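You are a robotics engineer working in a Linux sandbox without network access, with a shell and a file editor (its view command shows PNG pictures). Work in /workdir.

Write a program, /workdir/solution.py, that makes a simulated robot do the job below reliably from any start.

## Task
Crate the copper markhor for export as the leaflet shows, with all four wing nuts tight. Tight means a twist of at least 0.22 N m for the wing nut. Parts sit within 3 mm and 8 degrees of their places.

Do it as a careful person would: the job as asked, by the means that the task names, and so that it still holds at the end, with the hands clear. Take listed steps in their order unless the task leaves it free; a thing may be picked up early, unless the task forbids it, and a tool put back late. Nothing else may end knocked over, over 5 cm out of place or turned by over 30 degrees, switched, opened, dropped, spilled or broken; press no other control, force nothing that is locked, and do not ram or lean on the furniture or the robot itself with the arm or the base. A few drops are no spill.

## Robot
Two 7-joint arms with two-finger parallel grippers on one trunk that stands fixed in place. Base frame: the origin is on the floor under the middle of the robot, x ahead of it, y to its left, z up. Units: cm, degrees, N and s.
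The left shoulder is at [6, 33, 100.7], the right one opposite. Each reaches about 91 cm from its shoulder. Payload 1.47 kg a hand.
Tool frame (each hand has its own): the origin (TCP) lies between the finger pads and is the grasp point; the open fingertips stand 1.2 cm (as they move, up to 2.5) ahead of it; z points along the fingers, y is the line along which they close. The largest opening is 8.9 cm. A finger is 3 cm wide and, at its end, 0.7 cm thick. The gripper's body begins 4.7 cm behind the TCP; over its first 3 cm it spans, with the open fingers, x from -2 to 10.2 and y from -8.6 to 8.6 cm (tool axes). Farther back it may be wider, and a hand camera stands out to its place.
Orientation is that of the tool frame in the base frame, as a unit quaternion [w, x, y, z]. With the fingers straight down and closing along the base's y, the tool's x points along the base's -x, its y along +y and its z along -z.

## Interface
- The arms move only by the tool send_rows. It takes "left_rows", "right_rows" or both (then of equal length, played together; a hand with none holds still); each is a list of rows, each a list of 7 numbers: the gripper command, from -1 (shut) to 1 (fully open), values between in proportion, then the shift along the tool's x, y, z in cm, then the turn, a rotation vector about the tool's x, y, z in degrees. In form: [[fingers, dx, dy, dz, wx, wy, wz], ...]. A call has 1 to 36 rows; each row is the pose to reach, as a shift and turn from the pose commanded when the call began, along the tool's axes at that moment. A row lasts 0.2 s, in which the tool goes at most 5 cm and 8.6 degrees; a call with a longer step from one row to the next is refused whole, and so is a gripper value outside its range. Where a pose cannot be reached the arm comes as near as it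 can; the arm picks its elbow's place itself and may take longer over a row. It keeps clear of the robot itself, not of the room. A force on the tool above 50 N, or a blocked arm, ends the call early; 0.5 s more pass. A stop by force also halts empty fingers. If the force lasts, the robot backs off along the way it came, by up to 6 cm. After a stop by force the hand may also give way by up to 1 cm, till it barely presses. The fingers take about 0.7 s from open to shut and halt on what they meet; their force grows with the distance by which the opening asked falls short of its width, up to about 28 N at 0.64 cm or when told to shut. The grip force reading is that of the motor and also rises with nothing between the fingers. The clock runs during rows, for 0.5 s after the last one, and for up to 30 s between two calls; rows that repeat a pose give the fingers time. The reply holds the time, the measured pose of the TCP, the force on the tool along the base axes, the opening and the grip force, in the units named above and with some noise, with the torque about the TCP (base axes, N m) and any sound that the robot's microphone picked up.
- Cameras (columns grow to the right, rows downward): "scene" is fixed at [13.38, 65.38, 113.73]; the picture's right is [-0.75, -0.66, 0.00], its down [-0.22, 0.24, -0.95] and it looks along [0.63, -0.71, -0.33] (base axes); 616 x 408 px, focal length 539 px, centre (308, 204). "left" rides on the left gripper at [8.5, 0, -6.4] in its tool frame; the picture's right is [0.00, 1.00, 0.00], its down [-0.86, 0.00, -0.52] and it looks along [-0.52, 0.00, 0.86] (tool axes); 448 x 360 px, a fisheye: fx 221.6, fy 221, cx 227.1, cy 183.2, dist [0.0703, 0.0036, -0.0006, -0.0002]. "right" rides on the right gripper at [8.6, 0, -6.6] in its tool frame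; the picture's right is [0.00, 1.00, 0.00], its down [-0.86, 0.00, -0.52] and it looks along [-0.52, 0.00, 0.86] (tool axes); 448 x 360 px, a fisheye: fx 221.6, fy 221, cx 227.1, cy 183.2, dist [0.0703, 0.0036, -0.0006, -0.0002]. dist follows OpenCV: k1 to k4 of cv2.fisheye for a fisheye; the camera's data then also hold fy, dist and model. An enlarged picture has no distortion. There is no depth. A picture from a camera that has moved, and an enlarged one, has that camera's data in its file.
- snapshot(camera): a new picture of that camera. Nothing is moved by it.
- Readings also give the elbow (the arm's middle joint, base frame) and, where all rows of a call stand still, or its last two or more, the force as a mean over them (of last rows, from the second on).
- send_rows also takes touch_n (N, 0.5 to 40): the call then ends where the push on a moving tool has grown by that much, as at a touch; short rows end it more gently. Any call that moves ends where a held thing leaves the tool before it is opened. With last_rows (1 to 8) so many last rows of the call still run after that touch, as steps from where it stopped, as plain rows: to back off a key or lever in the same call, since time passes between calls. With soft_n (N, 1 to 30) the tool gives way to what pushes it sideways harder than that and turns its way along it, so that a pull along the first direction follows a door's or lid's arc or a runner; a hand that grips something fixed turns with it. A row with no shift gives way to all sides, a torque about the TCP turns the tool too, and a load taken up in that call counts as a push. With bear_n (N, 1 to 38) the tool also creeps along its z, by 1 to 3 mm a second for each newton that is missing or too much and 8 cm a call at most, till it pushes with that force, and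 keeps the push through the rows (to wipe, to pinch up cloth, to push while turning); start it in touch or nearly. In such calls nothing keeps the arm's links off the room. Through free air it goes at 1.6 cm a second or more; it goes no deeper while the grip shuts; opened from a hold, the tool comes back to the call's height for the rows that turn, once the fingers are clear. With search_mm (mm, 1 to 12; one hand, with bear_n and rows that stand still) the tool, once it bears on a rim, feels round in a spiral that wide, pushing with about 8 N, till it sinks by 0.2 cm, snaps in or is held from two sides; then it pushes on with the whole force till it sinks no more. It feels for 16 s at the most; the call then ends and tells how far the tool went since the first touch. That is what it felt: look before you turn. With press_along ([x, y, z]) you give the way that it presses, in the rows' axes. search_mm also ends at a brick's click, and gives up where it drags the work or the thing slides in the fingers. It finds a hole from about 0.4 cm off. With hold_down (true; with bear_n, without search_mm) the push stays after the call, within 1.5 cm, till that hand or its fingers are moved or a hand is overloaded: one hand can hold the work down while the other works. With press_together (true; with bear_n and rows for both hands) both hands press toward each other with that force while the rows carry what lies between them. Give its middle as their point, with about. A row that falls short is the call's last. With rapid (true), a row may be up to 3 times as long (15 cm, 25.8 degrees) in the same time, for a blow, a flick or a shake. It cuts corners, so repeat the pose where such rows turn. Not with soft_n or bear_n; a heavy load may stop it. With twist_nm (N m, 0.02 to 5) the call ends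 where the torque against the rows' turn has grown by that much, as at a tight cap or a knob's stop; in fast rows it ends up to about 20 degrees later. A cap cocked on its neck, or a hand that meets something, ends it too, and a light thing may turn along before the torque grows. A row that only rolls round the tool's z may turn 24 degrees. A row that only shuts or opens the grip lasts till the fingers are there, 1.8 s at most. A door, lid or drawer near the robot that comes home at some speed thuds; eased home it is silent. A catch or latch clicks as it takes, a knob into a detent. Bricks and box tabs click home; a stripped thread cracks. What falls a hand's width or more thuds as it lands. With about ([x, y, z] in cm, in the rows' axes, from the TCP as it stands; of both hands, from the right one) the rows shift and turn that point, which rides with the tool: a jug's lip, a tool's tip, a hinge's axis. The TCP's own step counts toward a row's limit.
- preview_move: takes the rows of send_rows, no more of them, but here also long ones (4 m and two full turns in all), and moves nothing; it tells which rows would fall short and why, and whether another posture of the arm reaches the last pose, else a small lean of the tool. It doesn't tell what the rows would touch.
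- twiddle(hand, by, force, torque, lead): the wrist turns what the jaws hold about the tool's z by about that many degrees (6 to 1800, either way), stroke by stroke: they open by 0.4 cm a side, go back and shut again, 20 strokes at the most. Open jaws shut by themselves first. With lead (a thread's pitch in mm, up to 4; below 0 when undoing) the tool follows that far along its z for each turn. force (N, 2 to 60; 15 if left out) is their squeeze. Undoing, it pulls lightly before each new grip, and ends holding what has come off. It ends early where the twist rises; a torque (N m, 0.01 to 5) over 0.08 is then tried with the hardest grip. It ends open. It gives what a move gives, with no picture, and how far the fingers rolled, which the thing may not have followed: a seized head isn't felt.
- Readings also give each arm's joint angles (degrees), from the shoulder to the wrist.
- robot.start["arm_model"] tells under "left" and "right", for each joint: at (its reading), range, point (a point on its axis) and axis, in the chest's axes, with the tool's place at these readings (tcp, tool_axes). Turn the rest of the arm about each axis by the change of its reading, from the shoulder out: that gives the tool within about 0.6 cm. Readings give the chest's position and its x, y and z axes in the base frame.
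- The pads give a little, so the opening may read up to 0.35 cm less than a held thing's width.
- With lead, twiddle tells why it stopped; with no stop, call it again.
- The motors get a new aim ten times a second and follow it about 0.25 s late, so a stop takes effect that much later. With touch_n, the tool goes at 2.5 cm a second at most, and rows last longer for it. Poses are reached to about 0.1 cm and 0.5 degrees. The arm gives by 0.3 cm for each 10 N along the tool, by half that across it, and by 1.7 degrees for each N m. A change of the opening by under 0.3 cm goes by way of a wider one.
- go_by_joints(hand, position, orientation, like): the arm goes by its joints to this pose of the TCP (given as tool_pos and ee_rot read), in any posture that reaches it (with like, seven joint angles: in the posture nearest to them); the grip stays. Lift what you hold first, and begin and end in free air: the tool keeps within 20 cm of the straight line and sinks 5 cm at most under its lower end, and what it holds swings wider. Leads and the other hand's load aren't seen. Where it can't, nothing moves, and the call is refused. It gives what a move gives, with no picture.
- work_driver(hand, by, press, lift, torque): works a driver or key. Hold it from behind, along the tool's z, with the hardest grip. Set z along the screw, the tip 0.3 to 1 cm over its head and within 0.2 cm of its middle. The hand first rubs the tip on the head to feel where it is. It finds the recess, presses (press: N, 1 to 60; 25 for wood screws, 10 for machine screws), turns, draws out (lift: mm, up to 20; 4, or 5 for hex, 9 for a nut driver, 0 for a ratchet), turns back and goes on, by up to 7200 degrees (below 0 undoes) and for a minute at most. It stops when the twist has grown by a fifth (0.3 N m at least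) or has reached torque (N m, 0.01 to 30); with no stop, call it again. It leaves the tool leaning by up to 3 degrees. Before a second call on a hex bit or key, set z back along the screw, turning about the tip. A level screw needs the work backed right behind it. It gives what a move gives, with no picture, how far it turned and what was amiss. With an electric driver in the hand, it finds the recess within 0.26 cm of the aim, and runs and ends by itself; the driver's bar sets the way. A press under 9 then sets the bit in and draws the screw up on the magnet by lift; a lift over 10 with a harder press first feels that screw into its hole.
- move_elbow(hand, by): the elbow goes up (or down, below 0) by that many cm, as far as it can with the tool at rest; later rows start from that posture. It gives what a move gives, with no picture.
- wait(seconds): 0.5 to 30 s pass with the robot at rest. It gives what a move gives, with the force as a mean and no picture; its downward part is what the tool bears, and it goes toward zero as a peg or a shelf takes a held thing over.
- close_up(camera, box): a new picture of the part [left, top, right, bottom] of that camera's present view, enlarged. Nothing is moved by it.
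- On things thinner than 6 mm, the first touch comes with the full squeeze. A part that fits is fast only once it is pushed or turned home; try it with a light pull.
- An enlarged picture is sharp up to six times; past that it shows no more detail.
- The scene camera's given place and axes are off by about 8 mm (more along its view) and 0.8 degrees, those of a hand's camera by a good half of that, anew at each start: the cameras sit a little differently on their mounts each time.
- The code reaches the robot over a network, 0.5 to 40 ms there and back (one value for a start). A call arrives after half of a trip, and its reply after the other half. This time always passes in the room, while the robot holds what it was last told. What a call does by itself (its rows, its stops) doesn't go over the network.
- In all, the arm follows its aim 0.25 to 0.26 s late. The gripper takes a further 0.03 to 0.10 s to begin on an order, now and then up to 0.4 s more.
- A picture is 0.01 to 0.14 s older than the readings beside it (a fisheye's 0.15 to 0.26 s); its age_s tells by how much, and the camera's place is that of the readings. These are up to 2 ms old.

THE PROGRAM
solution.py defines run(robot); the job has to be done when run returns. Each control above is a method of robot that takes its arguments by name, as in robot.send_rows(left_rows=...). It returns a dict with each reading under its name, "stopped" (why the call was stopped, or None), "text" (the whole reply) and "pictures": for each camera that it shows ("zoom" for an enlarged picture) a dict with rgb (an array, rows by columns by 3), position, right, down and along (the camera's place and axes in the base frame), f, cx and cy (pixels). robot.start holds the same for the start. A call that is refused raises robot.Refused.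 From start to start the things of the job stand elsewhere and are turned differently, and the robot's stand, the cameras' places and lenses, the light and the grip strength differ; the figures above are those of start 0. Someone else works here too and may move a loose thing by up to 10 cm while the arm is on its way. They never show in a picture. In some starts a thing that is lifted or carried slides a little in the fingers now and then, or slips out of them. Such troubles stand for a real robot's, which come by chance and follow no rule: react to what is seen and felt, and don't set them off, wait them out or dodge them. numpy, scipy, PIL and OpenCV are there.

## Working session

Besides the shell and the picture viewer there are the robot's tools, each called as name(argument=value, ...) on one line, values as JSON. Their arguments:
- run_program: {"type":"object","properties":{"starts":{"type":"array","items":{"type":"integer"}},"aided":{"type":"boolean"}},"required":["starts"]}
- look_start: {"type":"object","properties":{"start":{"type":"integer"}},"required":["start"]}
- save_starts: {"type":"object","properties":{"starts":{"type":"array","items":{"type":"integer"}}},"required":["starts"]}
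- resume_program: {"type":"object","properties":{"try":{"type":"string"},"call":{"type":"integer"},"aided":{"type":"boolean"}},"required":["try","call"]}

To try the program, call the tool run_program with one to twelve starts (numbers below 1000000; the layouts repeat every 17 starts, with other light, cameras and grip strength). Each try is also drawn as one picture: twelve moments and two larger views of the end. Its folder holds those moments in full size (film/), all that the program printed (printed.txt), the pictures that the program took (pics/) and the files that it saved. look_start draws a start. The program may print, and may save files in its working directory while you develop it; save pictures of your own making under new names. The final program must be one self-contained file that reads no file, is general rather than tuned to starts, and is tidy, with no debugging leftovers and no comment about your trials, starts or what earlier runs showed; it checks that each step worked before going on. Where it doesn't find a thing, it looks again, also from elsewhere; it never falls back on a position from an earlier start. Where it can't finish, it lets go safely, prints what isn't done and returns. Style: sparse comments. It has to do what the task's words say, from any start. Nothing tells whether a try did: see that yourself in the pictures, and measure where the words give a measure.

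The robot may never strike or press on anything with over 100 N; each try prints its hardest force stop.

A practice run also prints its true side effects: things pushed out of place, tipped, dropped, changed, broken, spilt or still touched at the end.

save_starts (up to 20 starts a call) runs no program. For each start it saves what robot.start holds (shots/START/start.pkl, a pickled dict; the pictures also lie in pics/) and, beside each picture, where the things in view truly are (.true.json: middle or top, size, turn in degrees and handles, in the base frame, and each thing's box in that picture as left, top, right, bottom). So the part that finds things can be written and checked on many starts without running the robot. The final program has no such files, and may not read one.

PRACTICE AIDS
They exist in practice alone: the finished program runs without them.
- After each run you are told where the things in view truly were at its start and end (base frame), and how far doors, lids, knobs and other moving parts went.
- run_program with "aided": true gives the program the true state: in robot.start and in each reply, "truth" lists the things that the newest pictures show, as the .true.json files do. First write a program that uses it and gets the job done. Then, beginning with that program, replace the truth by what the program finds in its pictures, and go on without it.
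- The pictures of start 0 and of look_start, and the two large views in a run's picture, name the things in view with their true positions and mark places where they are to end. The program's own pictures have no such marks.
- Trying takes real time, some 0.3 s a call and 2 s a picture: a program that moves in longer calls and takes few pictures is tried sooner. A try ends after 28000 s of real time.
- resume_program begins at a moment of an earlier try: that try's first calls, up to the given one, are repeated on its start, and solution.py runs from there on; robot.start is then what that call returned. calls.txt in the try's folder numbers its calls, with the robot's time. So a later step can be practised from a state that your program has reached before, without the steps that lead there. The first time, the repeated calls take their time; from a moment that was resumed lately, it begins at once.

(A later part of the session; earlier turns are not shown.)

```bash
cd /workdir; cat src/a_geom.py src/b_parts.py
```

```text
"""Crates the markhor: foam bed, markhor, posts, two tiers of slats, lid, wing nuts.

Lengths are in cm, angles in degrees; poses are 4x4 matrices in the base frame.
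"""
import copy
import itertools
from collections import namedtuple

import cv2
import numpy as np
from scipy.ndimage import maximum_filter1d
from scipy.spatial import cKDTree
from scipy.spatial.transform import Rotation


class Trouble(Exception):
    """A step did not work."""


class Impasse(Exception):
    """The job cannot go on."""


# ---------------------------------------------------------------- geometry

def pose(at=(0, 0, 0), turn=(0, 0, 0)):
    T = np.eye(4)
    T[:3, :3] = Rotation.from_rotvec(np.radians(turn)).as_matrix()
    T[:3, 3] = at
    return T


def flat(x=0, y=0, z=0, yaw=0):
    return pose((x, y, z), (0, 0, yaw))


def pointing(azimuth, tilt=0, lean=0):
    """Fingers down, camera toward the azimuth; tilted toward the camera and leant along the jaws."""
    return flat(yaw=azimuth) @ pose(turn=(0, -tilt, 0)) @ pose(turn=(180 + lean, 0, 0))


def inverse(T):
    return np.linalg.inv(T)


def apply(T, points):
    return np.asarray(points, float) @ T[:3, :3].T + T[:3, 3]


def moved(T, by):
    return pose(by) @ T


def lifted(T, dz):
    return moved(T, (0, 0, dz))


def turn_of(T):
    return np.degrees(Rotation.from_matrix(T[:3, :3]).as_rotvec())


def yaw_of(T):
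    return np.degrees(np.arctan2(T[1, 0], T[0, 0]))


def tilt_of(T):
    return np.degrees(np.arccos(np.clip(T[2, 2], -1, 1)))


def wrap(angle, period=360):
    return (angle + period / 2) % period - period / 2


def sine(angle):
    return np.sin(np.radians(angle))


def norm(v):
    return np.linalg.norm(v, axis=-1)


def unit(v):
    return v / np.maximum(norm(v), 1e-12)[..., None]


def apart(A, B):
    return norm(A[:3, 3] - B[:3, 3])


def as_boxes(rows):
    return np.sort(np.array(rows, float).reshape(-1, 3, 2), axis=2)


def corners_of(boxes):
    return np.array([corner for box in boxes for corner in itertools.product(*box)])


def depth_in(points, boxes):
    """How deep each point lies in the boxes; negative outside."""
    if not len(boxes):
        return np.full(len(points), -99.0)
    out = np.maximum(boxes[None, :, :, 0] - points[:, None], points[:, None] - boxes[None, :, :, 1])
    return -(norm(np.maximum(out, 0)) + np.minimum(out.max(2), 0)).min(1)


def hidden(points, eye, boxes):
    """Whether the boxes stand between each point and the eye."""
    way = eye - points
    way = np.where(abs(way) < 1e-9, 1e-9, way)
    enter, leave = 0, 1
    for k in range(3):
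        a, b = ((boxes[:, k, end] - points[:, k, None]) / way[:, k, None] for end in (0, 1))
        enter, leave = np.maximum(enter, np.minimum(a, b)), np.minimum(leave, np.maximum(a, b))
    return (leave > enter).any(1)


def along(a, b, step):
    a, b = np.array(a, float), np.array(b, float)
    n = max(1, int(norm(b[:3] - a[:3]) / step))
    return a + (b - a) * ((np.arange(n) + 0.5) / n)[:, None]


def points_in(box):
    spans = [along([low], [high], 0.8)[:, 0] for low, high in box]
    return np.array(list(itertools.product(*spans)))


class Shape:
    """A part as boxes, level rings (x, y, z, radius), lines and round limbs (two such rings)."""

    def __init__(self, boxes=(), rings=(), lines=(), limbs=(), cover=(), step=0.3, period=180, height=0, colour=None):
        """It looks the same when turned by the period and, if it has a height, when upside down."""
        self.colour = colour
        flips = [np.eye(4)] + [pose((0, 0, height), (180, 0, 0))] * bool(height)
        self.turns = [flip @ flat(yaw=yaw) for flip in flips for yaw in range(0, 360, period)]
        self.boxes = as_boxes(list(boxes) + list(cover))
        rows = [row for box in as_boxes(boxes) for row in self.box_edges(box, step)]
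        for x, y, z, r in rings:
            for a in np.linspace(0, 2 * np.pi, 16, endpoint=False):
                rows.append([x + r * np.cos(a), y + r * np.sin(a), z, -np.sin(a), np.cos(a), 0, 0, 0, 0.02])
        for a, b in lines:
            rows += [[*p, *unit(np.subtract(b, a)), 0, 0, 0.02] for p in along(a, b, step)]
        self.edges = np.array(rows).reshape(-1, 9)
        self.balls = np.array([[*p, *unit(np.subtract(b, a)[:3]), k] for k, (a, b) in enumerate(limbs)
                               for p in along(a, b, step)]).reshape(-1, 8)
        self.inner = np.concatenate([self.balls[:, :3], *map(points_in, self.boxes)])
        self.finish()

    def finish(self):
        self.hull = np.r_[np.c_[self.edges[::2, :3], np.zeros(len(self.edges[::2]))], self.balls[:, :4]]
        self.body = np.r_[self.edges[:, :3], self.balls[:, :3], corners_of(self.boxes).reshape(-1, 3)]
        self.bounds = np.array([self.body.min(0), self.body.max(0)])
        self.corners = corners_of([self.bounds.T])
        self.middle = self.bounds.mean(0)

    def joined(self, other, T, seen=True):
        """With another shape added, at a pose that is square to the axes; unless seen it only hides."""
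        whole = copy.copy(self)
        corners = apply(T, other.boxes.transpose(0, 2, 1)).transpose(0, 2, 1)
        whole.boxes = np.r_[self.boxes, np.sort(corners, axis=2)]
        if seen:
            edges = other.edges.reshape(-1, 3, 3) @ T[:3, :3].T
            edges[:, 0] += T[:3, 3]
            whole.edges = np.r_[self.edges, edges.reshape(-1, 9)]
        whole.finish()
        return whole

    def resting(self, turn, floor=0):
        """The pose in which it lies turned so, over the origin and with its lowest point on the floor."""
        T = pose(turn=turn)
        T[:3, 3] = -apply(T, self.middle)
        return lifted(T, floor - apply(T, self.body)[:, 2].min())

    def gap(self, points, axes=3):
        """How far the points are from the shape; with two axes, as seen from above."""
        to_balls = norm(points[:, None, :axes] - self.balls[:, :axes]) - self.balls[:, 3]
        return np.minimum(-depth_in(points[:, :axes], self.boxes[:, :axes]), to_balls.min(1, initial=99))

    def misfit(self, T, goal):
        """How far the pose is from the goal: along x and y, in height at the worst corner, and in angle."""
        off = min((inverse(goal) @ T @ turn for turn in self.turns), key=lambda D: norm(turn_of(D)))
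        shifts = apply(off, self.corners) - self.corners
        return abs(np.r_[shifts.mean(0)[:2], abs(shifts[:, 2]).max(), norm(turn_of(off))])

    def box_edges(self, box, step):
        axes = np.eye(3)
        for i, j, k in (0, 1, 2), (1, 2, 0), (2, 0, 1):
            for sj, sk in itertools.product((0, 1), repeat=2):
                base = axes[j] * box[j, sj] + axes[k] * box[k, sk]
                points = along(base + axes[i] * box[i, 0], base + axes[i] * box[i, 1], step)
                u, v = 0.02 * axes[j] * (2 * sj - 1), 0.02 * axes[k] * (2 * sk - 1)
                sharp = np.all([depth_in(points + d, self.boxes) < 0 for d in (u - v, v - u, u + v)], 0)
                yield from ([*p, *axes[i], *(u + v)] for p in points[sharp])

    def outline(self, eye):
        """Points and directions of the edges seen from the eye."""
        edges = self.edges[~hidden(self.edges[:, :3] + self.edges[:, 6:], eye, self.boxes), :6]
        if len(self.balls):
            centre, radius, axis, limb = np.split(self.balls, [3, 4, 7], axis=1)
            side = radius * unit(np.cross(eye - centre, axis))
            rim, axis, limb = np.r_[centre + side, centre - side], np.r_[axis, -axis], np.r_[limb, limb]
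            off = norm(np.cross(centre[None] - rim[:, None], unit(eye - rim)[:, None]))
            covered = ((off < radius.T - 0.02) & (limb != limb[:len(centre)].T)).any(1)
            edges = np.r_[edges, np.c_[rim, axis][~covered & ~hidden(rim, eye, self.boxes)]]
        return edges[:, :3], edges[:, 3:]


# ---------------------------------------------------------------- the kit

ROD_X, ROD_Y, ROD_TOP = 6.35, 9.34, 11.73
FLOOR, RIM, TIER = 2.2, 2.8, 3.7
LID_SEAT, LID_THICK = FLOOR + 2 * TIER, 0.9
LID_TOP = LID_SEAT + LID_THICK
SIGNS = (-1, 1)
CORNERS = [(i * ROD_X, j * ROD_Y) for i in SIGNS for j in SIGNS]


def copper(rgb):
    red = (rgb[..., 0] - rgb[..., 1]) / (rgb[..., 0] + rgb[..., 1] + 20)
    return np.clip(np.maximum((red - 0.02) / 0.18, (rgb[..., 0] + rgb[..., 2] - 370) / 40), 0, 1)


def wood(rgb):
    return np.clip((rgb[..., 1] - rgb[..., 2]) / (rgb[..., 1] + rgb[..., 2] + 20) / 0.1, 0, 1)


def grey(rgb):
    return np.clip(2 - np.ptp(rgb, axis=-1) / (rgb.sum(-1) + 60) / 0.06, 0, 1)


def slat_shape(half):
    tabs = [[i * half, i * (half - 1.54), -0.29, 0.29, 0, TIER] for i in SIGNS]
    return Shape([[-half, half, -0.29, 0.29, 0.52, TIER - 0.52], *tabs], height=TIER, colour=wood)


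def pallet_shape():
    a, b, wall = 8.19, 11.17, 0.47
    rim = [box for i in SIGNS for box in ([i * a, i * (a - wall), -b, b, FLOOR, RIM],
                                          [-a, a, i * b, i * (b - wall), FLOOR, RIM])]
    return Shape(rim, rings=[(x, y, ROD_TOP, 0.19) for x, y in CORNERS],
                 limbs=[((x, y, 3, 0.29), (x, y, ROD_TOP - 0.3, 0.29)) for x, y in CORNERS],
                 cover=[[-a, a, -b, b, 0, FLOOR]], step=0.5, colour=wood)


def bench_shape():
    """The low blocks round the pallet's place: its cleats and the rails of the slat racks."""
    cleats = [[-4.9, 4.9, j * 11.4, j * 12.2] for j in SIGNS]
    cleats += [[i * 8.4, i * 9.2, j * 8.5, j * 11] for i in SIGNS for j in SIGNS]
    rails = [[x - 6.8, x + 6.8, y + j * half - 0.4, y + j * half + 0.4]
             for x, y, half in ((3.2, 30, 7.8), (-14.2, 36.5, 4.8)) for j in SIGNS]
    return Shape([[*block, 0, 0.9] for block in cleats + rails], step=0.4)


def markhor_shape():
    chains = [
        [(-2.41, 2.38, 0, 1.26), (-0.45, 2.65, -0.12, 1.13), (0.92, 2.45, -0.11, 1.32)],
        [(1.56, 1.32, 0.09, 0.75), (2.04, 0.33, 0, 0.64), (2.32, -0.59, -0.06, 0.65)],
        [(2.29, -0.78, -0.08, 0.78), (2.97, -0.72, -0.22, 0.59), (3.88, -0.47, -0.2, 0.31)],
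        [(2.41, 3.21, -0.19, 0.39), (2.8, 2.16, -0.25, 0.45), (3.0, 1.17, -0.23, 0.54), (3.09, 0.19, -0.2, 0.52)],
        [(2.0, 2.7, -0.1, 0.6), (2.3, 1.5, -0.1, 0.7), (2.6, 0.3, -0.1, 0.6)],
        [(-2.59, 3.0, -0.04, 0.69), (-2.93, 2.11, -0.04, 0.73)],
        [(-3.39, 1.79, 0.09, 0.31), (-4.14, 1.1, 0.11, 0.1)],
        [(1.25, 3.61, 0.58, 0.46), (1.04, 5.43, 0.57, 0.23), (0.78, 6.72, 0.56, 0.19), (0.99, 7.44, 0.52, 0.21)],
        [(1.6, 3.61, -0.89, 0.43), (2.17, 5.44, -1.08, 0.23), (2.16, 6.85, -1.12, 0.19), (2.34, 7.45, -1.05, 0.2)],
        [(-2.03, 3.47, 0.69, 0.67), (-1.92, 4.17, 0.72, 0.47), (-2.67, 5.36, 0.75, 0.22), (-2.16, 7.45, 0.68, 0.19)],
        [(-2.42, 3.31, -0.72, 0.57), (-2.49, 4.21, -0.74, 0.43), (-3.49, 5.25, -0.74, 0.23), (-3.0, 7.39, -0.85, 0.2)],
        [(2.16, -1.67, 0.16, 0.24), (1.71, -4.13, 1.15, 0.24), (1.0, -7.03, 2.72, 0.05)],
        [(2.2, -1.61, -0.34, 0.25), (1.57, -4.05, -1.18, 0.22), (0.8, -7.15, -2.51, 0.07)]]
    return Shape(limbs=[pair for chain in chains for pair in zip(chain, chain[1:])],
                 step=0.25, period=360, colour=copper)


def nut_shape():
    wing = (0.95, 0.08), (1.68, 1.1), (1.58, 1.76), (1.15, 1.76), (0.7, 0.93)
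    lines = [((i * xa, j * 0.13, za), (i * xb, j * 0.13, zb)) for i in SIGNS for j in SIGNS
             for (xa, za), (xb, zb) in zip(wing, wing[1:])]
    plates = [[i * a, i * b, -0.11, 0.11, low, high] for i in SIGNS
              for a, b, low, high in ((0.6, 1.1, 0.35, 0.85), (0.9, 1.4, 0.75, 1.25), (1.15, 1.58, 1.0, 1.7))]
    return Shape(rings=[(0, 0, 0.86, 0.62), (0, 0, 0.86, 0.4)], lines=lines, step=0.1,
                 cover=[[-0.45, 0.45, -0.45, 0.45, 0, 0.8], *plates], colour=grey)


SHAPES = {
    "bench": bench_shape(),
    "pallet": pallet_shape(),
    "foam": Shape([[-5.37, 5.37, -2.78, 2.78, 0, 1.95],
                   *[[i * 5.37, i * 4.73, -2.78, 2.78, 0, 3.26] for i in SIGNS]], colour=grey),
    "markhor": markhor_shape(),
    "post": Shape([[-0.68, 0.68, -0.68, 0.68, 0, 7.4],
                   *[[i * 0.38, i * 1.28, j * 0.38, j * 1.28, 0, 7.4] for i in SIGNS for j in SIGNS]],
                  rings=[(0, 0, 7.4, 0.36), (0, 0, -0.03, 0.36)], step=0.25, period=90, height=7.4, colour=wood),
    "long slat": slat_shape(8.6),
    "short slat": slat_shape(5.6),
    "lid": Shape([[-10.66, 10.66, -7.67, 7.67, 0, LID_THICK], [-5.3, 5.3, -1.36, 1.36, 0, 2.4]],
                 rings=[(y, x, LID_THICK, 0.37) for x, y in CORNERS], step=0.5, colour=wood),
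    "wing nut": nut_shape(),
}
ROD = Shape(rings=[(0, 0, ROD_TOP, 0.19), (0, 0, LID_TOP, 0.37)], step=0.1,
            limbs=[((0, 0, LID_TOP, 0.29), (0, 0, ROD_TOP - 0.3, 0.29))])


class Thing:
    def __init__(self, kind, T, strayed=False):
        self.kind, self.pose, self.strayed = kind, T, strayed
        self.shape, self.place = SHAPES[kind], None

    @property
    def middle(self):
        return apply(self.pose, self.shape.middle)

    @property
    def upright(self):
        return min(tilt_of(self.pose @ turn) for turn in self.shape.turns) < 15

    def gap(self, points, axes=3):
        return self.shape.gap(apply(inverse(self.pose), points), axes)
```

```bash
cd /workdir; cat src/c_vision.py src/d_find.py
```

```text
# ---------------------------------------------------------------- pictures

class View:
    """One picture. The camera's mounting error is kept apart, as it is learnt later."""

    def __init__(self, picture, camera, screens):
        self.camera, self.screens = camera, screens
        self.image = cv2.GaussianBlur(picture["rgb"].astype(np.float32), (0, 0), 0.8)
        self.given = camera_pose(picture)
        self.focal = np.array([picture["f"], picture.get("fy", picture["f"])])
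        self.centre = np.array([picture["cx"], picture["cy"]]) - 0.5
        self.dist = picture.get("dist")

    @property
    def pose(self):
        return self.given @ self.camera.error

    @property
    def eye(self):
        return self.pose[:3, 3]

    def pixels(self, points, place=None):
        C = apply(inverse(self.pose if place is None else place), points)
        if self.dist is None:
            return C[..., :2] / np.maximum(C[..., 2:], 1e-3) * self.focal + self.centre
        angle = np.arctan2(norm(C[..., :2]), C[..., 2])
        bent = angle * np.polyval([*self.dist[::-1], 1], angle ** 2)
        return unit(C[..., :2]) * bent[..., None] * self.focal + self.centre

    def shows(self, points, screens=(), border=4):
        uv = self.pixels(points)
        seen = ((uv > border) & (uv < np.array(self.image.shape[1::-1]) - 1 - border)).all(1)
        for boxes, T in [*self.screens, *screens]:
            back = inverse(T)
            seen[seen] = ~hidden(apply(back, points[seen]), apply(back, self.eye), boxes)
        return seen

    def sample(self, uv):
        uv = uv.astype(np.float32)
        rgb = cv2.remap(self.image, uv[..., 0], uv[..., 1], cv2.INTER_LINEAR, borderMode=cv2.BORDER_REPLICATE)
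        return rgb * self.camera.gain

    def purity(self, shape, T, screens):
        """How much of the shape's inside has its colour."""
        points = apply(T, shape.inner)
        points = points[self.shows(points, screens)]
        return shape.colour(self.sample(self.pixels(points)[None])).mean() if len(points) else 0.5

    def match(self, shape, T, reach, screens):
        """Pairs the visible outline with the nearest clear colour steps across it."""
        local, ways = shape.outline(apply(inverse(T), self.eye))
        points = apply(T, local)
        uv = self.pixels(points)
        ways = (self.pixels(apply(T, local + 0.01 * ways)) - uv) / 0.01
        scale = self.focal[0] / norm(points - self.eye)
        keep = self.shows(points, screens) & (norm(ways) > 0.3 * scale)
        if keep.sum() < 3:
            return None
        local, uv, ways, scale = local[keep], uv[keep], unit(ways[keep]), scale[keep]
        normal = ways[:, ::-1] * [-1, 1]
        span = max(reach * np.median(scale), 2)
        steps = np.arange(-int(span) - 3, int(span) + 4)
        across = uv[:, None] + steps[:, None] * normal[:, None]
        profile = sum(self.sample(across + k * ways[:, None]) for k in (-2, 0, 2)) / 3
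        if shape.colour is copper:
            profile = 100 * copper(profile)
            slope = np.maximum(profile[:, 2:] - profile[:, :-2], 0) / 2
        else:
            slope = norm(profile[:, 2:] - profile[:, :-2]) / 2
        a, b, c = slope[:, :-2], slope[:, 1:-1], slope[:, 2:]
        offset = steps[2:-2] + 0.5 * (a - c) / np.minimum(a - 2 * b + c, -1e-6)
        peak = np.where((b >= a) & (b > c) & (abs(offset) < span), b, 0)
        expected = 0
        if reach > 0.2:
            expected, span = best_shift(b / (b + 12), uv, normal, span)[:, None], max(span / 4, 2)
        peak *= abs(offset - expected) < span
        best = np.arange(len(uv)), np.argmax(np.sqrt(peak) * np.exp(-((offset - expected) / span) ** 2), 1)
        weight = np.where(peak[best] > 2, np.minimum(peak[best] / 10, 1), 0)
        return local, uv + normal * np.where(weight > 0, offset[best], 0)[:, None], normal, scale, weight


def best_shift(strength, uv, normal, span):
    """The slide, turn and growth in the picture that lays most of the outline on edges, as offsets across it."""
    arm = uv - uv.mean(0)
    arm /= norm(arm).max()
    modes = np.c_[normal, (arm[:, ::-1] * [-1, 1] * normal).sum(1), (arm * normal).sum(1)]
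    slides, turns = np.linspace(-span, span, 2 * min(int(span), 9) + 1), np.linspace(-0.6, 0.6, 7) * span
    motions = np.stack(np.meshgrid(slides, slides, turns, turns), -1).reshape(-1, 4).astype(np.float32)
    strength = cv2.blur(strength, (int(span / 8) | 1, 1))
    middle = strength.shape[1] // 2
    some = np.arange(0, len(uv), len(uv) // 150 + 1)
    index = np.clip((motions @ modes[some].T.astype(np.float32) + (middle + 0.5)).astype(np.int32), 0, 2 * middle)
    votes = strength[some, index].mean(1) * (1 - 0.05 * (norm(motions) / span) ** 2)
    return modes @ motions[votes.argmax()]


def camera_pose(picture):
    U, _, V = np.linalg.svd(np.array([picture[k] for k in ("right", "down", "along")], float).T)
    T = pose(picture["position"])
    T[:3, :3] = U @ V
    return T


def fit(shape, T, views, slack, reach=0.5, screens=(), mount=(0,) * 6):
    """Lays the shape's edges on the pictures, from T on, within the slack (its own axes).

    Gives the pose and, for each picture that shows enough, the share of the outline that was found.
    With mount, the slack of the camera's place, the camera's error is put right as well.
    """
    slack = np.r_[slack, mount].astype(float)
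    free = np.flatnonzero(slack > 0.01)
    x = np.zeros(12)
    camera = views[0].camera
    error = camera.error
    for span in [reach, *(r for r in (0.6, 0.3) if r < reach), 0.16, 0.12, 0.1]:
        pairs = [(v, v.match(shape, T @ pose(x[:3], x[3:6]), span, screens)) for v in views]
        pairs = [(v, m) for v, m in pairs if m]
        weight = np.concatenate([m[4] for _, m in pairs] + [[]])
        if np.count_nonzero(weight) < 10:
            camera.error = error
            return T, np.zeros(1)

        def misses(x):
            camera.error = error @ pose(x[6:9], x[9:])
            now = T @ pose(x[:3], x[3:6])
            return np.concatenate([((v.pixels(apply(now, local)) - uv) * normal).sum(1) / scale
                                   for v, (local, uv, normal, scale, _) in pairs])

        start = misses(x)
        J = np.stack([(misses(x + 1e-3 * np.eye(12)[i]) - start) / 1e-3 for i in free], 1)
        step = np.zeros(len(free))
        for k in range(12):
            miss = start + J @ step
            spread = max(2.2 * np.median(abs(miss[weight > 0])), 0.025, 2 * span * 0.6 ** k)
            w = weight / (1 + (miss / spread) ** 2) ** 2 / 0.1 ** 2
            step = -np.linalg.solve(J.T @ (J * w[:, None]) + np.diag(slack[free] ** -2),
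                                    J.T @ (w * start) + x[free] / slack[free] ** 2)
        x[free] += step
        miss = misses(x)
    close = np.maximum(0.07, 0.7 / np.concatenate([m[3] for _, m in pairs]))
    counts = [len(m[0]) for _, m in pairs]
    hits = np.split((abs(miss) < close) & (weight > 0), np.cumsum(counts)[:-1])
    return T @ pose(x[:3], x[3:6]), np.array([h.mean() for h in hits if len(h) > max(counts) / 5])


def refit(shape, T, views, slack, enough, screens=(), others=()):
    """Fits from T, and while too little is found from other poses; gives the best, and its share."""
    dice = np.random.default_rng(0)
    jolts = (dice.normal(0, slack) * min(k / 2, 2) for k in range(8))
    best, shares = fit(shape, T, views, slack, 0.6, screens)
    note("   shares", shares)  #D
    share = np.sqrt(shares.min() * shares.max())
    for start in [*others, *(T @ pose(jolt[:3], jolt[3:]) for jolt in jolts)]:
        if share > enough:
            break
        start, _ = fit(shape, start, views, 2 * np.array(slack), 1.3, screens)
        found, shares = fit(shape, start, views, slack, 0.4, screens)
        if np.sqrt(shares.min() * shares.max()) > share + 0.05:
            best, share = found, np.sqrt(shares.min() * shares.max())
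    return best, share


class Chart:
    """Several views laid flat on level planes, where edges at that height coincide."""

    def __init__(self, views, middle, half, cell=0.15, screens=()):
        self.views, self.cell, self.layers = views, cell, {}
        self.screens = [(boxes + [[-0.3, 0.3], [-0.3, 0.3], [0, 0]], T) for boxes, T in screens]
        axes = [np.arange(m - h, m + h, cell) for m, h in zip(middle, half)]
        self.grid = np.stack(np.meshgrid(*axes, indexing="ij"), -1)

    def layer(self, z):
        """Edge strength in twelve directions, and each view's colours and coverage."""
        if z not in self.layers:
            size = self.grid.shape[1::-1]
            coarse = np.insert(cv2.resize(self.grid, None, fx=0.25, fy=0.25), 2, z, axis=2)
            edges, colours, seen = 0, [], []
            for view in self.views:
                shown = view.shows(coarse.reshape(-1, 3), self.screens).reshape(coarse.shape[:2])
                seen.append(cv2.resize(shown.astype(np.float32), size))
                colours.append(view.sample(cv2.resize(view.pixels(coarse), size)))
                gx, gy = (cv2.Sobel(np.log(colours[-1] + 25), -1, k, 1 - k) / 8 / self.cell for k in (0, 1))
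                xx, xy, yy = (gx * gx).sum(2), (gx * gy).sum(2), (gy * gy).sum(2)
                a = np.radians(np.arange(0, 180, 15, dtype=np.float32))[:, None, None]
                power = np.sin(a) ** 2 * xx - np.sin(2 * a) * xy + np.cos(a) ** 2 * yy
                edges = edges + seen[-1] * np.maximum(2 * power - xx - yy, 0) / (xx + yy + 0.6)
            self.layers[z] = edges / np.maximum(sum(seen), 1.3), colours, seen
        return self.layers[z]

    def colour(self, z, test):
        _, colours, seen = self.layer(z)
        return sum(test(c) * s for c, s in zip(colours, seen)) / np.maximum(sum(seen), 1)

    def gather(self, image, points):
        """For each cell, the sum of the image over these points around it."""
        steps = np.round(points / self.cell).astype(int)
        border = abs(steps).max()
        wide, (rows, columns) = np.pad(image, border), image.shape
        return sum(wide[i:i + rows, j:j + columns] for i, j in steps + border)

    def scores(self, kind, rest, yaws):
        """For each yaw, a map of how well the kind's upper edges and colour fit there."""
        shape = SHAPES[kind]
        eye = apply(inverse(rest), rest[:3, 3] + [0, 0, 99])
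        if shape.colour is copper:
            body, rim = shape.balls[abs(shape.balls[:, 2]) < 1.2, :3], 1.25 * shape.outline(eye)[0]
            red = self.colour(rest[2, 3], copper)
            for yaw in yaws:
                yield sum(weight * self.gather(red, apply(flat(yaw=yaw) @ rest, points)[:, :2]) / len(points)
                          for weight, points in ((1, body), (-0.3, rim)))
            return
        edges = shape.edges[~hidden(shape.edges[:, :3] + shape.edges[:, 6:], eye, shape.boxes)]
        points, ways, out = apply(rest, edges[:, :3]), edges[:, 3:6] @ rest[:3, :3].T, edges[:, 6:] @ rest[:3, :3].T
        top = (out[:, 2] > -0.012) & (abs(ways[:, 2]) < 0.5) & (points[:, 2] < rest[2, 3] + 9)
        points, ways, out = points[top], ways[top], out[top]
        levels = np.round(points[:, 2] * 4) / 4
        main = levels == max(set(levels), key=list(levels).count)
        colour = self.colour(levels[main][0], shape.colour)
        for yaw in yaws:
            turned, inner = (apply(flat(yaw=yaw), p)[:, :2] for p in (points, (points - 12 * out)[main]))
            bins = np.round((np.degrees(np.arctan2(ways[:, 1], ways[:, 0])) + yaw) / 15).astype(int) % 12
            score = sum(self.gather(self.layer(z)[0][b], turned[(levels == z) & (bins == b)])
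                        for z, b in set(zip(levels, bins)))
            yield score / len(points) * self.gather(colour, inner) / len(inner)

    def candidates(self, kind, rest, count):
        """The likeliest poses of the kind, with their scores: the rest pose, turned about the upright and shifted."""
        shape = SHAPES[kind]
        extent = abs(apply(rest, shape.corners)[:, :2]).max(0)
        period = next(yaw for yaw in (90, 180, 360) for turn in shape.turns
                      if np.allclose(flat(yaw=yaw) @ rest, rest @ turn, atol=0.05))
        yaws = np.linspace(0, period, int(period / min(170 * self.cell / norm(extent), 15)), endpoint=False)
        best, turn = np.zeros(self.grid.shape[:2], np.float32), np.zeros(self.grid.shape[:2])
        for yaw, score in zip(yaws, self.scores(kind, rest, yaws)):
            turn[score > best] = yaw
            best = np.maximum(best, score)
        for _ in range(count):
            cell = np.unravel_index(best.argmax(), best.shape)
            T = flat(*self.grid[cell], 0, turn[cell])
            yield float(best[cell]), T @ rest
            near = abs((self.grid - self.grid[cell]) @ T[:2, :2]) < np.maximum(extent, 0.9)
            best[near.all(2)] = 0
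```

```bash
cd /workdir; cat src/e_arm.py
```

```text
# ---------------------------------------------------------------- the robot

OPEN = 8.88
ARM_SPAN, WRIST_BACK, WRIST_ASIDE = 64.88, 24.7, 7.6


def fingertip(width):
    """How far the fingertips stand ahead of the TCP."""
    return 2.5 - 5.5 * (1 - np.sqrt(1 - ((width / 2 - 0.82) / 5.5) ** 2))


def gripper_boxes(width, margin=0.0):
    """The gripper in its tool frame, grown by the margin everywhere but between the pads."""
    w, tip = width / 2 + 1.3 * margin, fingertip(width)
    rows = [[-2.5, 2.5, -5.2, 5.2, -14, -4.7], [-3.7, 3.7, -4.8, 4.8, -24, -9], [-5.8, -3, -1.5, 1.5, -12, -7.5]]
    for i in SIGNS:
        rows += [[-1.5, 1.5, i * w, i * (w + 0.7), tip - 5, tip],
                 [-1.1, 1.1, i * w, i * (w + 1.35), tip - 5, tip - 1.3],
                 [-1.6, 1.6, i * w, i * (w + 1.6), tip - 7, tip - 3.9],
                 [-0.9, 0.9, i * w, i * (w + 3.2), tip - 7, tip - 4.7],
                 [-0.9, 0.9, i * w, i * (5.2 + 0.8 * w), tip - 9.5, tip - 5.7]]
    return as_boxes(rows) + [-margin, margin]


def hand_boxes(width):
    """The gripper with its camera."""
    return np.r_[gripper_boxes(width), as_boxes([[7.3, 10.6, -1.7, 1.7, -10.5, -6], [3, 8, -0.8, 0.8, -13, -8.3]])]


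class Camera:
    def __init__(self, arm):
        self.arm, self.rig, self.name = arm, arm.rig, arm.side
        self.error, self.gain = np.eye(4), np.ones(3, np.float32)
        self.wide = View(self.rig.robot.start["pictures"][self.name], self, [])
        self.mount = inverse(arm.pose) @ self.wide.given

    def take(self, points=None):
        """A picture, enlarged around the points."""
        box = None
        if points is not None:
            size = np.array(self.wide.image.shape[1::-1])
            uv = np.clip(self.wide.pixels(points, self.arm.pose @ self.mount @ self.error), 0, size)
            side = np.clip(np.ptp(uv, axis=0).max() + 16, 70, None)
            if side < 320:
                corner = np.clip((uv.min(0) + uv.max(0) - side) / 2, 0, size - side)
                box = [int(v) for v in (*corner, *(corner + side))]
        reply = self.rig.robot.close_up(camera=self.name, box=box) if box else self.rig.robot.snapshot(camera=self.name)
        screens = [(gripper_boxes(arm.width, 0.2), arm.pose) for arm in self.rig.arms.values()]
        view = View(reply["pictures"]["zoom" if box else self.name], self, screens)
        view.given = moved(view.given, self.arm.offset)
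        return view


class Arm:
    def __init__(self, rig, side):
        self.rig, self.side, self.grip, self.offset = rig, side, 1.0, np.zeros(3)
        self.sign = 1 if side == "left" else -1
        self.held = self.clasp = self.hold = None
        self.model = rig.reading["arm_model"][side]
        self.chest = pose(rig.reading["chest position"])
        self.chest[:3, :3] = np.array(rig.reading["chest axes"]).T
        self.shoulder = apply(self.chest, self.model["point"][1])
        self.camera = Camera(self)

    def read(self, name):
        return np.array(self.rig.reading[f"{self.side}_{name}"], float)

    @property
    def pose(self):
        T = pose(self.read("tool_pos") + self.offset)
        T[:3, :3] = Rotation.from_quat(np.roll(self.read("ee_rot"), -1)).as_matrix()
        return T

    @property
    def width(self):
        return float(self.read("gripper_width"))

    @property
    def load(self):
        """The pose of the thing that is held."""
        return self.pose @ inverse(self.hold)

    def bearing(self, point):
        return np.degrees(np.arctan2(point[1] - self.shoulder[1], point[0] - self.shoulder[0]))

    def roll(self, T):
        return wrap(yaw_of(T) - self.bearing(T[:3, 3]))

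    def spare(self, T):
        """How much reach is left at this pose of the tool."""
        way = T[:3, 3] - WRIST_BACK * T[:3, 2] - self.shoulder
        ahead = way @ T[:3, 2]
        return ARM_SPAN - np.hypot(ahead, norm(way - ahead * T[:3, 2]) - WRIST_ASIDE)

    def can_take(self, T, rise):
        """Whether the hand can work at this pose and rise from it."""
        spares = self.spare(T), self.spare(lifted(T, rise))
        return tilt_of(T) > 117 and abs(self.roll(T)) < 150 and min(spares) > 0.8 and max(spares) < 32

    def posture(self, goal):
        """Joint angles for the pose, with the elbow up and the arm untwisted."""
        M = self.model
        goal = inverse(self.chest) @ goal
        facing = np.degrees(np.arctan2(goal[1, 3] - M["point"][1][1], goal[0, 3] - M["point"][1][0]))
        q = np.array([-self.sign * facing, 30, 0, 90, 0, 55, self.sign * wrap(yaw_of(goal) - facing)])
        for it in range(60):
            T, axes, points = np.eye(4), [], []
            for axis, point, angle in zip(unit(np.array(M["axis"])), np.array(M["point"]), q - M["at"]):
                axes.append(T[:3, :3] @ axis)
                points.append(apply(T, point))
                T = T @ pose(point, axis * angle) @ pose(-point)
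            T = T @ pose(M["tcp"])
            T[:3, :3] = T[:3, :3] @ np.array(M["tool_axes"]).T
            miss = np.r_[goal[:3, 3] - T[:3, 3], 20 * np.radians(turn_of(goal @ inverse(T)))]
            J = np.r_[np.cross(axes, T[:3, 3] - np.array(points)).T, 20 * np.array(axes).T]
            K = J.T @ np.linalg.inv(J @ J.T + 0.5 * np.eye(6))
            untwist = -np.radians(q) * [0, 0, 0.3, 0, 0.1, 0, 0] * (it < 45)
            step = K @ miss + untwist - K @ J @ untwist
            q = q + np.degrees(step * min(1, 0.3 / max(abs(step).max(), 1e-9)))
        return q

    def reachable(self, T, spare=0.8):
        while self.spare(T) < spare:
            T = moved(T, unit(self.shoulder - T[:3, 3]) * [0.3, 0.3, 0])
        return T

    def between(self, A, B, shifted, turned):
        """A pose on the way from A to B, rolled the way round that the wrist allows."""
        yaw = self.roll(B) - self.roll(A) + self.bearing(B[:3, 3]) - self.bearing(A[:3, 3])
        rest = turn_of(inverse(flat(yaw=yaw) @ A) @ B)
        T = flat(yaw=yaw * turned) @ A @ pose(turn=rest * turned)
        T[:3, 3] = A[:3, 3] + (B - A)[:3, 3] * shifted
        return T

    def send(self, rows, **options):
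        return self.rig.call("send_rows", **{f"{self.side}_rows": rows}, **options)

    def follow(self, way, speed=4.0, still=0, **options):
        """Moves through poses that lie close together, with a soft start and end; tells if it was stopped."""
        way = [self.pose, *way]
        steps = [inverse(A) @ B for A, B in zip(way, way[1:])]
        effort = np.cumsum([0] + [max(norm(S[:3, 3]), norm(turn_of(S)) / 2) / speed + 1e-6 for S in steps])
        calls = int(effort[-1] / min(22, 80 / speed)) + 1
        count = int(1.5 * effort[-1] / calls) + 1
        t = np.arange(1, count + 1) / count
        for call in range(calls):
            back, rows = inverse(self.pose), []
            for at in np.interp((call + t * t * (3 - 2 * t)) / calls * effort[-1], effort, range(len(way))):
                k = min(int(at), len(steps) - 1)
                S = back @ way[k] @ pose(steps[k][:3, 3] * (at - k), turn_of(steps[k]) * (at - k))
                rows.append([self.grip, *S[:3, 3].tolist(), *turn_of(S).tolist()])
            if self.send(rows + rows[-1:] * still, **options):
                return True
        return False

    def go(self, goal, speed=4.0, **options):
        now = self.pose
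        return self.follow([self.between(now, goal, s, s) for s in np.linspace(0.05, 1, 20)], speed, **options)

    def arrived(self, goal):
        if apart(self.pose, goal) > 1 or norm(turn_of(inverse(goal) @ self.pose)) > 4:
            raise Trouble(f"the {self.side} arm did not get where it was sent")

    def travel(self, goal, speed=4.0):
        self.go(goal, speed)
        self.arrived(goal)

    def push(self, goal, force):
        """Moves gently till something resists twice over; gives the distance that is left."""
        way = unit((self.pose - goal)[:3, 3])
        for _ in range(6):
            before = self.pose
            if not self.go(goal, 2, touch_n=force) or apart(self.pose, before) < 0.6 or apart(self.pose, goal) < 0.6:
                break
        return (self.pose - goal)[:3, 3] @ way

    def feel_in(self, force, search):
        """Feels round for the way down; tells whether the tool sank."""
        before = self.pose
        self.send([[self.grip] + [0] * 6] * 3, bear_n=force, search_mm=search, press_along=(-before[2, :3]).tolist())
        note("felt", (self.pose - before)[:3, 3], self.read("contact_force"))  #D
        return self.pose[2, 3] < before[2, 3] - 0.2

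    def spin(self, angle, step, **options):
        """Rolls the tool about its own axis; tells if it was stopped."""
        count = int(np.ceil(abs(angle) / step))
        return self.send([[self.grip, 0, 0, 0, 0, 0, angle * (k + 1) / count] for k in range(count)], **options)

    def twist(self):
        """The torque that resists a clockwise turn, as the mean of a few readings."""
        readings = [self.read("wrist_torque")[2]]
        for _ in range(2):
            self.rig.rest()
            readings.append(self.read("wrist_torque")[2])
        return np.mean(readings)

    def swing(self, goal):
        """A move by the joints, through free air."""
        quat = np.roll(Rotation.from_matrix(goal[:3, :3]).as_quat(), 1)
        try:
            self.rig.call("go_by_joints", hand=self.side, position=goal[:3, 3].tolist(),
                          orientation=quat.tolist(), like=self.posture(goal).tolist())
        except Trouble:
            self.go(goal)
        self.arrived(goal)

    def settle(self, goal, point=(0, 0, 0), within=0.04):
        """Small corrections till the point, which rides with the tool, is where the goal has it."""
        for _ in range(5):
            if norm((apply(self.pose, point) - apply(goal, point))[:2]) < within and apart(self.pose, goal) < 0.3:
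                break
            self.go(goal, 1.5, still=1)

    def jaws(self, width):
        """Sets the opening; 0 grips."""
        grip = float(np.clip(2 * width / OPEN - 1, -1, 1))
        if grip != self.grip:
            self.grip, self.held = grip, None
            self.send([[grip, 0, 0, 0, 0, 0, 0]])

    def viewpoint(self, point, distance, azimuth, tilt=31, lean=0):
        """The tool pose from which the hand's camera looks at the point."""
        T = pointing(azimuth, tilt, lean)
        return moved(T, np.array(point) - apply(T @ self.camera.mount, (0, 0, distance)))


class Rig:
    def __init__(self, robot):
        self.robot, self.reading = robot, robot.start
        self.arms = {side: Arm(self, side) for side in ("left", "right")}

    def call(self, name, **arguments):
        try:
            self.reading = getattr(self.robot, name)(**arguments)
        except self.robot.Refused as refusal:
            raise Trouble(f"a move was refused ({refusal})") from None
        stopped = self.reading["stopped"]
        for arm in self.arms.values():
            if arm.held and arm.width < 0.15:
                thing, arm.held = arm.held, None
                thing.pose = arm.load
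                raise Trouble(f"the {thing.kind} slipped out of the {arm.side} hand")
        if stopped and "left the tool" in stopped:
            raise Trouble("something slipped out of a hand")
        return stopped

    def rest(self):
        self.call("wait", seconds=0.5)
```

```bash
cd /workdir; cat src/f_bench.py
```

```text
# ---------------------------------------------------------------- finding things

MARKHOR_REST = pose((0, 0, 2.0)) @ inverse(pose(turn=(5.66, 3.03, 0)))
COUNTS = {"lid": 1, "foam": 1, "markhor": 1, "post": 4, "long slat": 4, "short slat": 4, "wing nut": 4}
LEAST_SCORE = {"pallet": 0.25, "lid": 0.3, "foam": 0.3, "markhor": 0.5, "post": 0.3, "long slat": 0.48,
               "short slat": 0.5, "wing nut": 0.27}
CLEAR_SHARE = dict.fromkeys(COUNTS, 0.7) | {"markhor": 0.47, "foam": 0.55, "lid": 0.55, "wing nut": 0.75}
CELL = {"wing nut": 0.1, "lid": 0.3, "markhor": 0.25}
STANDPOINTS = (-0.45, 0.2), (0.35, 0.2), (0, -0.45), (0, 0.7), (-0.7, -0.5), (0.6, -0.5)
FREE = 0.6, 0.6, 0.6, 8, 8, 8
TABLE_DEPTH = -27.5, 21


def level_slack(T):
    """The freedom of a thing that rests on something, in its own axes."""
    R = abs(T[:3, :3].T)
    return np.r_[R @ (0.6, 0.6, 0.05), R @ (0, 0, 5)]


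def standing(kind):
    return MARKHOR_REST if kind == "markhor" else np.eye(4)


def ways_to_lie(kind):
    """Poses in which a part may end after a fall: on the table, on other things or leaning on them."""
    floors = {"foam": (0, FLOOR), "markhor": (0, FLOOR, 3.6), "post": (0, FLOOR), "lid": (0, 1.2, LID_TOP),
              "wing nut": (0, LID_TOP)}.get(kind, (0, FLOOR, FLOOR + TIER))
    fallen = {"post": [((0, 90, 0), floor) for floor in (0, 2.4, 4)] + [((0, 60, 0), 0)],
              "wing nut": [((tilt, 0, 0), floor) for tilt in (90, 122) for floor in floors]}.get(kind, [])
    if "slat" in kind:
        fallen = [((90, 0, 0), floor) for floor in (0, 0.9, 2.4, 3.7, 6.5)] + [((45, 0, 0), 0), ((89, 10, -10), 0)]
    return [lifted(standing(kind), floor) for floor in floors] + [SHAPES[kind].resting(*way) for way in fallen]


class Bench:
    """What stands where, and the looking that finds it out."""

    def __init__(self, robot):
        self.rig = Rig(robot)
        self.left, self.right = self.rig.arms["left"], self.rig.arms["right"]
        self.table = self.crate = self.home = self.bias = None
        self.loose, self.built = [], []

    def other(self, arm):
        return self.right if arm is self.left else self.left

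    def nearer_arm(self, point):
        return min(self.left, self.right, key=lambda arm: norm(arm.shoulder[:2] - point[:2]))

    def things(self, but=None):
        for thing in self.built:
            thing.pose = self.crate @ thing.place
        return [t for t in (Thing("pallet", self.crate), *self.built, *self.loose) if t is not but]

    def fitted(self, kind):
        return [thing for thing in self.built if thing.kind == kind]

    def missing(self, kind):
        return COUNTS[kind] - sum(t.kind == kind for t in self.things())

    def screens(self, near, but=None):
        return [(t.shape.boxes, t.pose) for t in self.things(but) if apart(t.pose, near) < 22]

    def aloft(self, arm, T):
        """The pose, raised so that the hand is clear of everything on the table."""
        lowest = apply(T, corners_of(hand_boxes(OPEN)))[:, 2].min()
        return arm.reachable(lifted(T, max(self.table + 17 - lowest, 0)))

    def rise(self, arm):
        high = self.aloft(arm, arm.pose)
        if high[2, 3] > arm.pose[2, 3] + 1:
            arm.travel(high)

    def park(self, arm):
        """Out of the way, with the hand's camera on the middle of the table."""
        rest = moved(pointing(125 * arm.sign, -35), arm.shoulder + [32, 0, 0])
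        if apart(arm.pose, rest) > 2 and not arm.held:
            if self.table:
                self.rise(arm)
            arm.swing(rest)
            arm.jaws(OPEN)

    def fly(self, arm, goal, opening=OPEN):
        """Takes the empty hand to the pose, by way of free air."""
        self.rise(arm)
        high = self.aloft(arm, goal)
        arm.swing(high)
        arm.jaws(opening)
        if apart(high, goal) > 0.1:
            arm.travel(goal)

    def look(self, arm, point, distance, azimuth=0, tilt=31, lean=0):
        self.park(self.other(arm))
        self.fly(arm, self.aloft(arm, arm.viewpoint(point, distance, azimuth, tilt, lean)) if self.built else
                 arm.reachable(arm.viewpoint(point, distance, azimuth, tilt, lean)))
        self.rig.rest()

    def find_pallet(self):
        """Finds the pallet and the table's height."""
        self.park(self.left)
        arm, views = self.right, []
        for x, y in (66, -12), (54, 2), (74, -28), (70, 10):
            arm.swing(moved(pointing(0, 31), (x, y, arm.shoulder[2])))
            self.rig.rest()
            views.append(arm.camera.take())
            if len(views) < 2:
                continue
            chart = Chart(views, (72, -4), (26, 30), 0.3)
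            found = [next(chart.candidates("pallet", flat(z=z), 1)) for z in arm.shoulder[2] - np.arange(21, 33, 1.5)]
            score, T = max(found, key=lambda one: one[0])
            note("pallet", score, T)  #D
            if score > LEAST_SCORE["pallet"]:
                self.table, self.crate = T[2, 3], flat(*T[:3, 3], wrap(yaw_of(T), 180))
                return
        raise Trouble("the pallet was not found")

    def calibrate(self, arm):
        """Learns from the pallet how the hand's camera sits, and its colours; gives the pallet's pose."""
        pallet, views = SHAPES["pallet"], []
        for azimuth, tilt, lean in (0, 31, 0), (0, 52, 0), (-50, 35, 0), (50, 20, -22), (-20, 45, 15), (25, 40, 0):
            self.look(arm, apply(self.crate, (0, 0, 3)), 28, arm.sign * azimuth, tilt, arm.sign * lean)
            views.append(arm.camera.take(apply(self.crate, 0.8 * pallet.corners)))
            if len(views) < 4:
                continue
            arm.camera.error, T = np.eye(4), self.crate
            for reach in 1.3, 0.4:
                T, shares = fit(pallet, T, views, (1, 1, 1, 0, 0, 2), reach, mount=(0.6, 0.6, 1, 0.6, 0.6, 0.6))
            note("calibrate", arm.side, T, shares, arm.camera.error)  #D
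            if shares.mean() > 0.75:
                deck = apply(T, np.dstack([*np.mgrid[-4:5, -6:7], np.full((9, 13), FLOOR)]))
                colour = np.median(views[0].sample(views[0].pixels(deck)).reshape(-1, 3), 0)
                arm.camera.gain = arm.camera.gain * np.float32([185, 158, 98]) / colour
                return T
        raise Trouble(f"the {arm.side} camera could not be set up on the pallet")

    def overlaps(self, thing, axes=3):
        """Whether the thing would lie in a known one or, with two axes, over it."""
        inner = apply(thing.pose, thing.shape.inner)
        gaps = np.min([other.gap(inner, axes) for other in self.things(thing)], 0)
        twin = any(t.kind == thing.kind == "wing nut" and norm(t.middle - thing.middle) < 2 for t in self.things(thing))
        return twin or np.mean(gaps < (0.2 if axes == 3 else 0.5)) > 0.3

    def possible(self, thing):
        """Whether the thing could lie so: on the table or on something, and in nothing."""
        hull = apply(thing.pose, thing.shape.hull[:, :3])
        height = (hull[:, 2] - thing.shape.hull[:, 3]).min() - self.table
        if height < -0.6 or not TABLE_DEPTH[0] < apply(inverse(self.home), thing.middle)[0] < TABLE_DEPTH[1]:
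            return False
        borne = height < 1.3 or any(other.gap(hull).min() < 1 for other in self.things(thing))
        return borne and not self.overlaps(thing)

    def overview(self, arm, middle, half, standpoints, zoom=False):
        area, views = [(middle[0] + i * half[0], middle[1] + j * half[1], self.table) for i in SIGNS for j in SIGNS], []
        for dx, dy in standpoints:
            self.look(arm, (middle[0] + dx * half[0], middle[1] + arm.sign * dy * half[1], self.table), 36)
            views.append(arm.camera.take(area if zoom else None))
        return views

    def survey(self, arm, kinds, middle, half):
        """Adds the parts of these kinds that stand in the area."""
        views = []
        for standpoints in STANDPOINTS[:3], STANDPOINTS[3:]:
            if any(self.missing(kind) for kind in kinds):
                views += self.overview(arm, middle, half, standpoints)
            for kind in filter(self.missing, kinds):
                chart = Chart(views, middle, half, CELL.get(kind, 0.15))
                for score, T in chart.candidates(kind, lifted(standing(kind), self.table), 18):
                    thing = Thing(kind, T)
                    if score > LEAST_SCORE[kind] and self.missing(kind) and not self.overlaps(thing, 2):
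                        thing.pose, shares = fit(thing.shape, T, views, level_slack(T), 0.4)
                        note("found", kind, score, shares.mean(), thing.pose)  #D
                        if shares.mean() > (0.3 if kind == "wing nut" else 0.36):
                            self.loose.append(thing)

    def guesses(self, views, kind, middle, half, hints):
        """Unknown parts of the kind that the views may show, however they lie, with their worth; the best first."""
        screens = [(thing.shape.boxes, thing.pose) for thing in self.things() if thing not in self.loose]
        chart, found = Chart(views, middle[:2], half, CELL.get(kind, 0.15), screens), []
        things = [Thing(kind, hint.pose, True) for hint in hints if hint.kind == kind]
        for rest in ways_to_lie(kind):
            likely = (Thing(kind, T, True) for score, T in chart.candidates(kind, lifted(rest, self.table), 50)
                      if score > LEAST_SCORE[kind] / 3)
            things += itertools.islice(filter(self.possible, likely), 3)
        for thing in things:
            screens = self.screens(thing.pose)
            thing.pose, shares = fit(thing.shape, thing.pose, views, FREE, 0.7, screens)
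            if len(shares) > 1 and self.possible(thing):
                purity = np.mean([view.purity(thing.shape, thing.pose, screens) for view in views])
                found.append((shares.mean() * min(purity + 0.3, 1), thing))
        return sorted(found, key=lambda guess: -guess[0])

    def examine(self, arm, guess):
        """Looks closely where a part seems to be, and adds what is there."""
        middle, views = guess.middle, []
        radius = norm(np.ptp(guess.shape.bounds, axis=0)) / 2 + 1.5
        for azimuth, tilt, lean in (0, 31, 0), (0, 58, 0), (35, 35, 22):
            self.look(arm, middle, 27, arm.bearing(middle) + arm.sign * azimuth, tilt, arm.sign * lean)
            views.append(arm.camera.take(middle + radius * np.r_[np.eye(3), -np.eye(3)]))
        for worth, thing in self.guesses(views, guess.kind, middle, (radius + 2,) * 2, [guess])[:1]:
            note("examine", thing.kind, worth, thing.middle, tilt_of(thing.pose))  #D
            [show(view, thing.kind, thing.pose, tag=str(k)) for k, view in enumerate(views[:2])]  #D
            if worth > CLEAR_SHARE[thing.kind]:
                self.loose.append(thing)

    def hunt(self, point, hints=()):
        """Looks round the point for what has moved or is missing."""
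        arm, half = self.nearer_arm(point), (18, 18)
        views = self.overview(arm, point, half, STANDPOINTS[:3], zoom=True)
        for thing in [t for t in self.loose if norm(t.middle[:2] - point[:2]) < 16]:
            screens = self.screens(thing.pose, thing)
            if fit(thing.shape, thing.pose, views, level_slack(thing.pose), 0.4, screens)[1].max() < 0.5:
                note("gone", thing.kind, thing.middle)  #D
                self.loose.remove(thing)
                hints = [*hints, thing]
        for kind in filter(self.missing, COUNTS):
            seen = []
            for worth, guess in self.guesses(views, kind, point, half, hints):
                fresh = all(norm(guess.middle - middle) > 2 for middle in seen) and not self.overlaps(guess)
                if worth > 0.3 and fresh and len(seen) < 3 + self.missing(kind) and self.missing(kind):
                    note("guess", kind, worth, guess.middle, tilt_of(guess.pose))  #D
                    seen.append(guess.middle)
                    self.examine(arm, guess)

    def check(self, arm, thing):
        """Measures a loose part from where the hand is, and so sees that it is still there."""
        self.rig.rest()
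        view = arm.camera.take(apply(thing.pose, thing.shape.corners))
        screens = self.screens(thing.pose, thing)
        T, (share,) = fit(thing.shape, thing.pose, [view], level_slack(thing.pose), 0.6, screens)
        note("check", thing.kind, share, inverse(thing.pose) @ T)  #D
        show(view, thing.kind, T)  #D
        if share < 0.8 * CLEAR_SHARE[thing.kind]:
            raise Trouble(f"the {thing.kind} is not where it was")
        thing.pose = T

    def fit_crate(self, arm, slack, before=None, bias=np.eye(4)):
        shape = SHAPES["pallet"]
        for thing in self.built:
            if thing.kind not in ("markhor", "wing nut"):
                shape = shape.joined(thing.shape, thing.place, seen=thing.kind in ("post", "lid"))
        view = arm.camera.take(apply(self.crate, shape.corners))
        view.given = bias @ view.given
        screens = [(before.shape.boxes, before.pose)] if before else []
        T, share = refit(shape, self.crate, [view], slack, 0.55, screens)
        note("crate", arm.side, share, T)  #D
        show(view, shape, T, screens)  #D
        if share < 0.42:
            raise Trouble("the crate is not where it was")
        return T

    def level(self, T):
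        """The crate's pose as it stands on the table."""
        return flat(*T[:2, 3], np.clip(T[2, 3], self.table - 0.12, self.table + 0.12), yaw_of(T))

    def look_at_crate(self, arm):
        """Measures the crate from above, where it may also have moved or sit on something."""
        middle = apply(self.crate, (0, 0, 4))
        self.look(arm, middle, 28, tilt=38)
        try:
            T = self.fit_crate(arm, (0.5, 0.5, 0.3, 1, 1, 2))
        except Trouble:
            chart = Chart(self.overview(arm, middle, (20, 20), STANDPOINTS[:3]), middle[:2], (22, 22), 0.3)
            kind, place = ("lid", flat(0, 0, LID_SEAT, 90)) if self.fitted("lid") else ("pallet", np.eye(4))
            T = next(chart.candidates(kind, lifted(place, self.table), 1))[1] @ inverse(place)
            yaw = yaw_of(self.crate)
            self.crate = flat(*T[:3, 3], yaw + wrap(yaw_of(T) - yaw, 180))
            self.look(arm, apply(self.crate, (0, 0, 4)), 28, tilt=38)
            T = self.fit_crate(arm, (0.5, 0.5, 0.3, 1, 1, 2))
        self.crate = T
        if SHAPES["pallet"].misfit(T, self.level(T))[2] < 0.35:
            self.crate = self.level(T)
            self.measure_crate(arm)

    def measure_crate(self, arm, before=None):
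        self.crate = self.level(self.fit_crate(arm, (0.5, 0.5, 0.1, 0, 0, 2), before))

    def watch(self, arm, before=None):
        """Measures the crate from both hands, and so how their cameras differ."""
        self.measure_crate(arm, before)
        self.bias = self.crate @ inverse(self.fit_crate(self.other(arm), (0.5,) * 6, before))

    def both_views(self, arm, thing, close):
        """Pictures of a part at the crate from both hands. From close by, only the parked one sees the crate whole."""
        self.rig.rest()
        if close:
            self.crate = self.fit_crate(self.other(arm), (0.5, 0.5, 0, 0, 0, 2), thing, self.bias)
        else:
            self.watch(arm, thing)
        views = [hand.camera.take(apply(thing.pose, thing.shape.corners)) for hand in (arm, self.other(arm))]
        views[1].given = self.bias @ views[1].given
        return views

    def tie(self, views, rod, before):
        """Makes the crate and the second view agree with where the first one sees the rod."""
        screens = [(before.shape.boxes, before.pose)]
        (own, a), (other, b) = (refit(ROD, rod, [view], (0.3, 0.3, 0, 0, 0, 0), 0.6, screens) for view in views)
        note("rod", a, b, (own - rod)[:3, 3], (other - rod)[:3, 3])  #D
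        [show(view, ROD, T, screens, "rod") for view, T in zip(views, (own, other))]  #D
        if min(a, b) > 0.45 and max(apart(own, rod), apart(other, rod)) < 0.8:
            self.crate = moved(self.crate, (own - rod)[:3, 3])
            views[1].given = moved(views[1].given, (own - other)[:3, 3])

    def sight(self, thing, views, slack, others=()):
        """Measures a part at the crate."""
        screens, clear = self.screens(thing.pose, thing), CLEAR_SHARE[thing.kind]
        T, share = refit(thing.shape, thing.pose, views, slack, clear, screens, others)
        note("sight", thing.kind, share, inverse(thing.pose) @ T)  #D
        [show(view, thing.kind, T, screens) for view in views]  #D
        if share < 0.7 * clear:
            raise Trouble(f"the {thing.kind} is not seen where it should be")
        thing.pose = T
```

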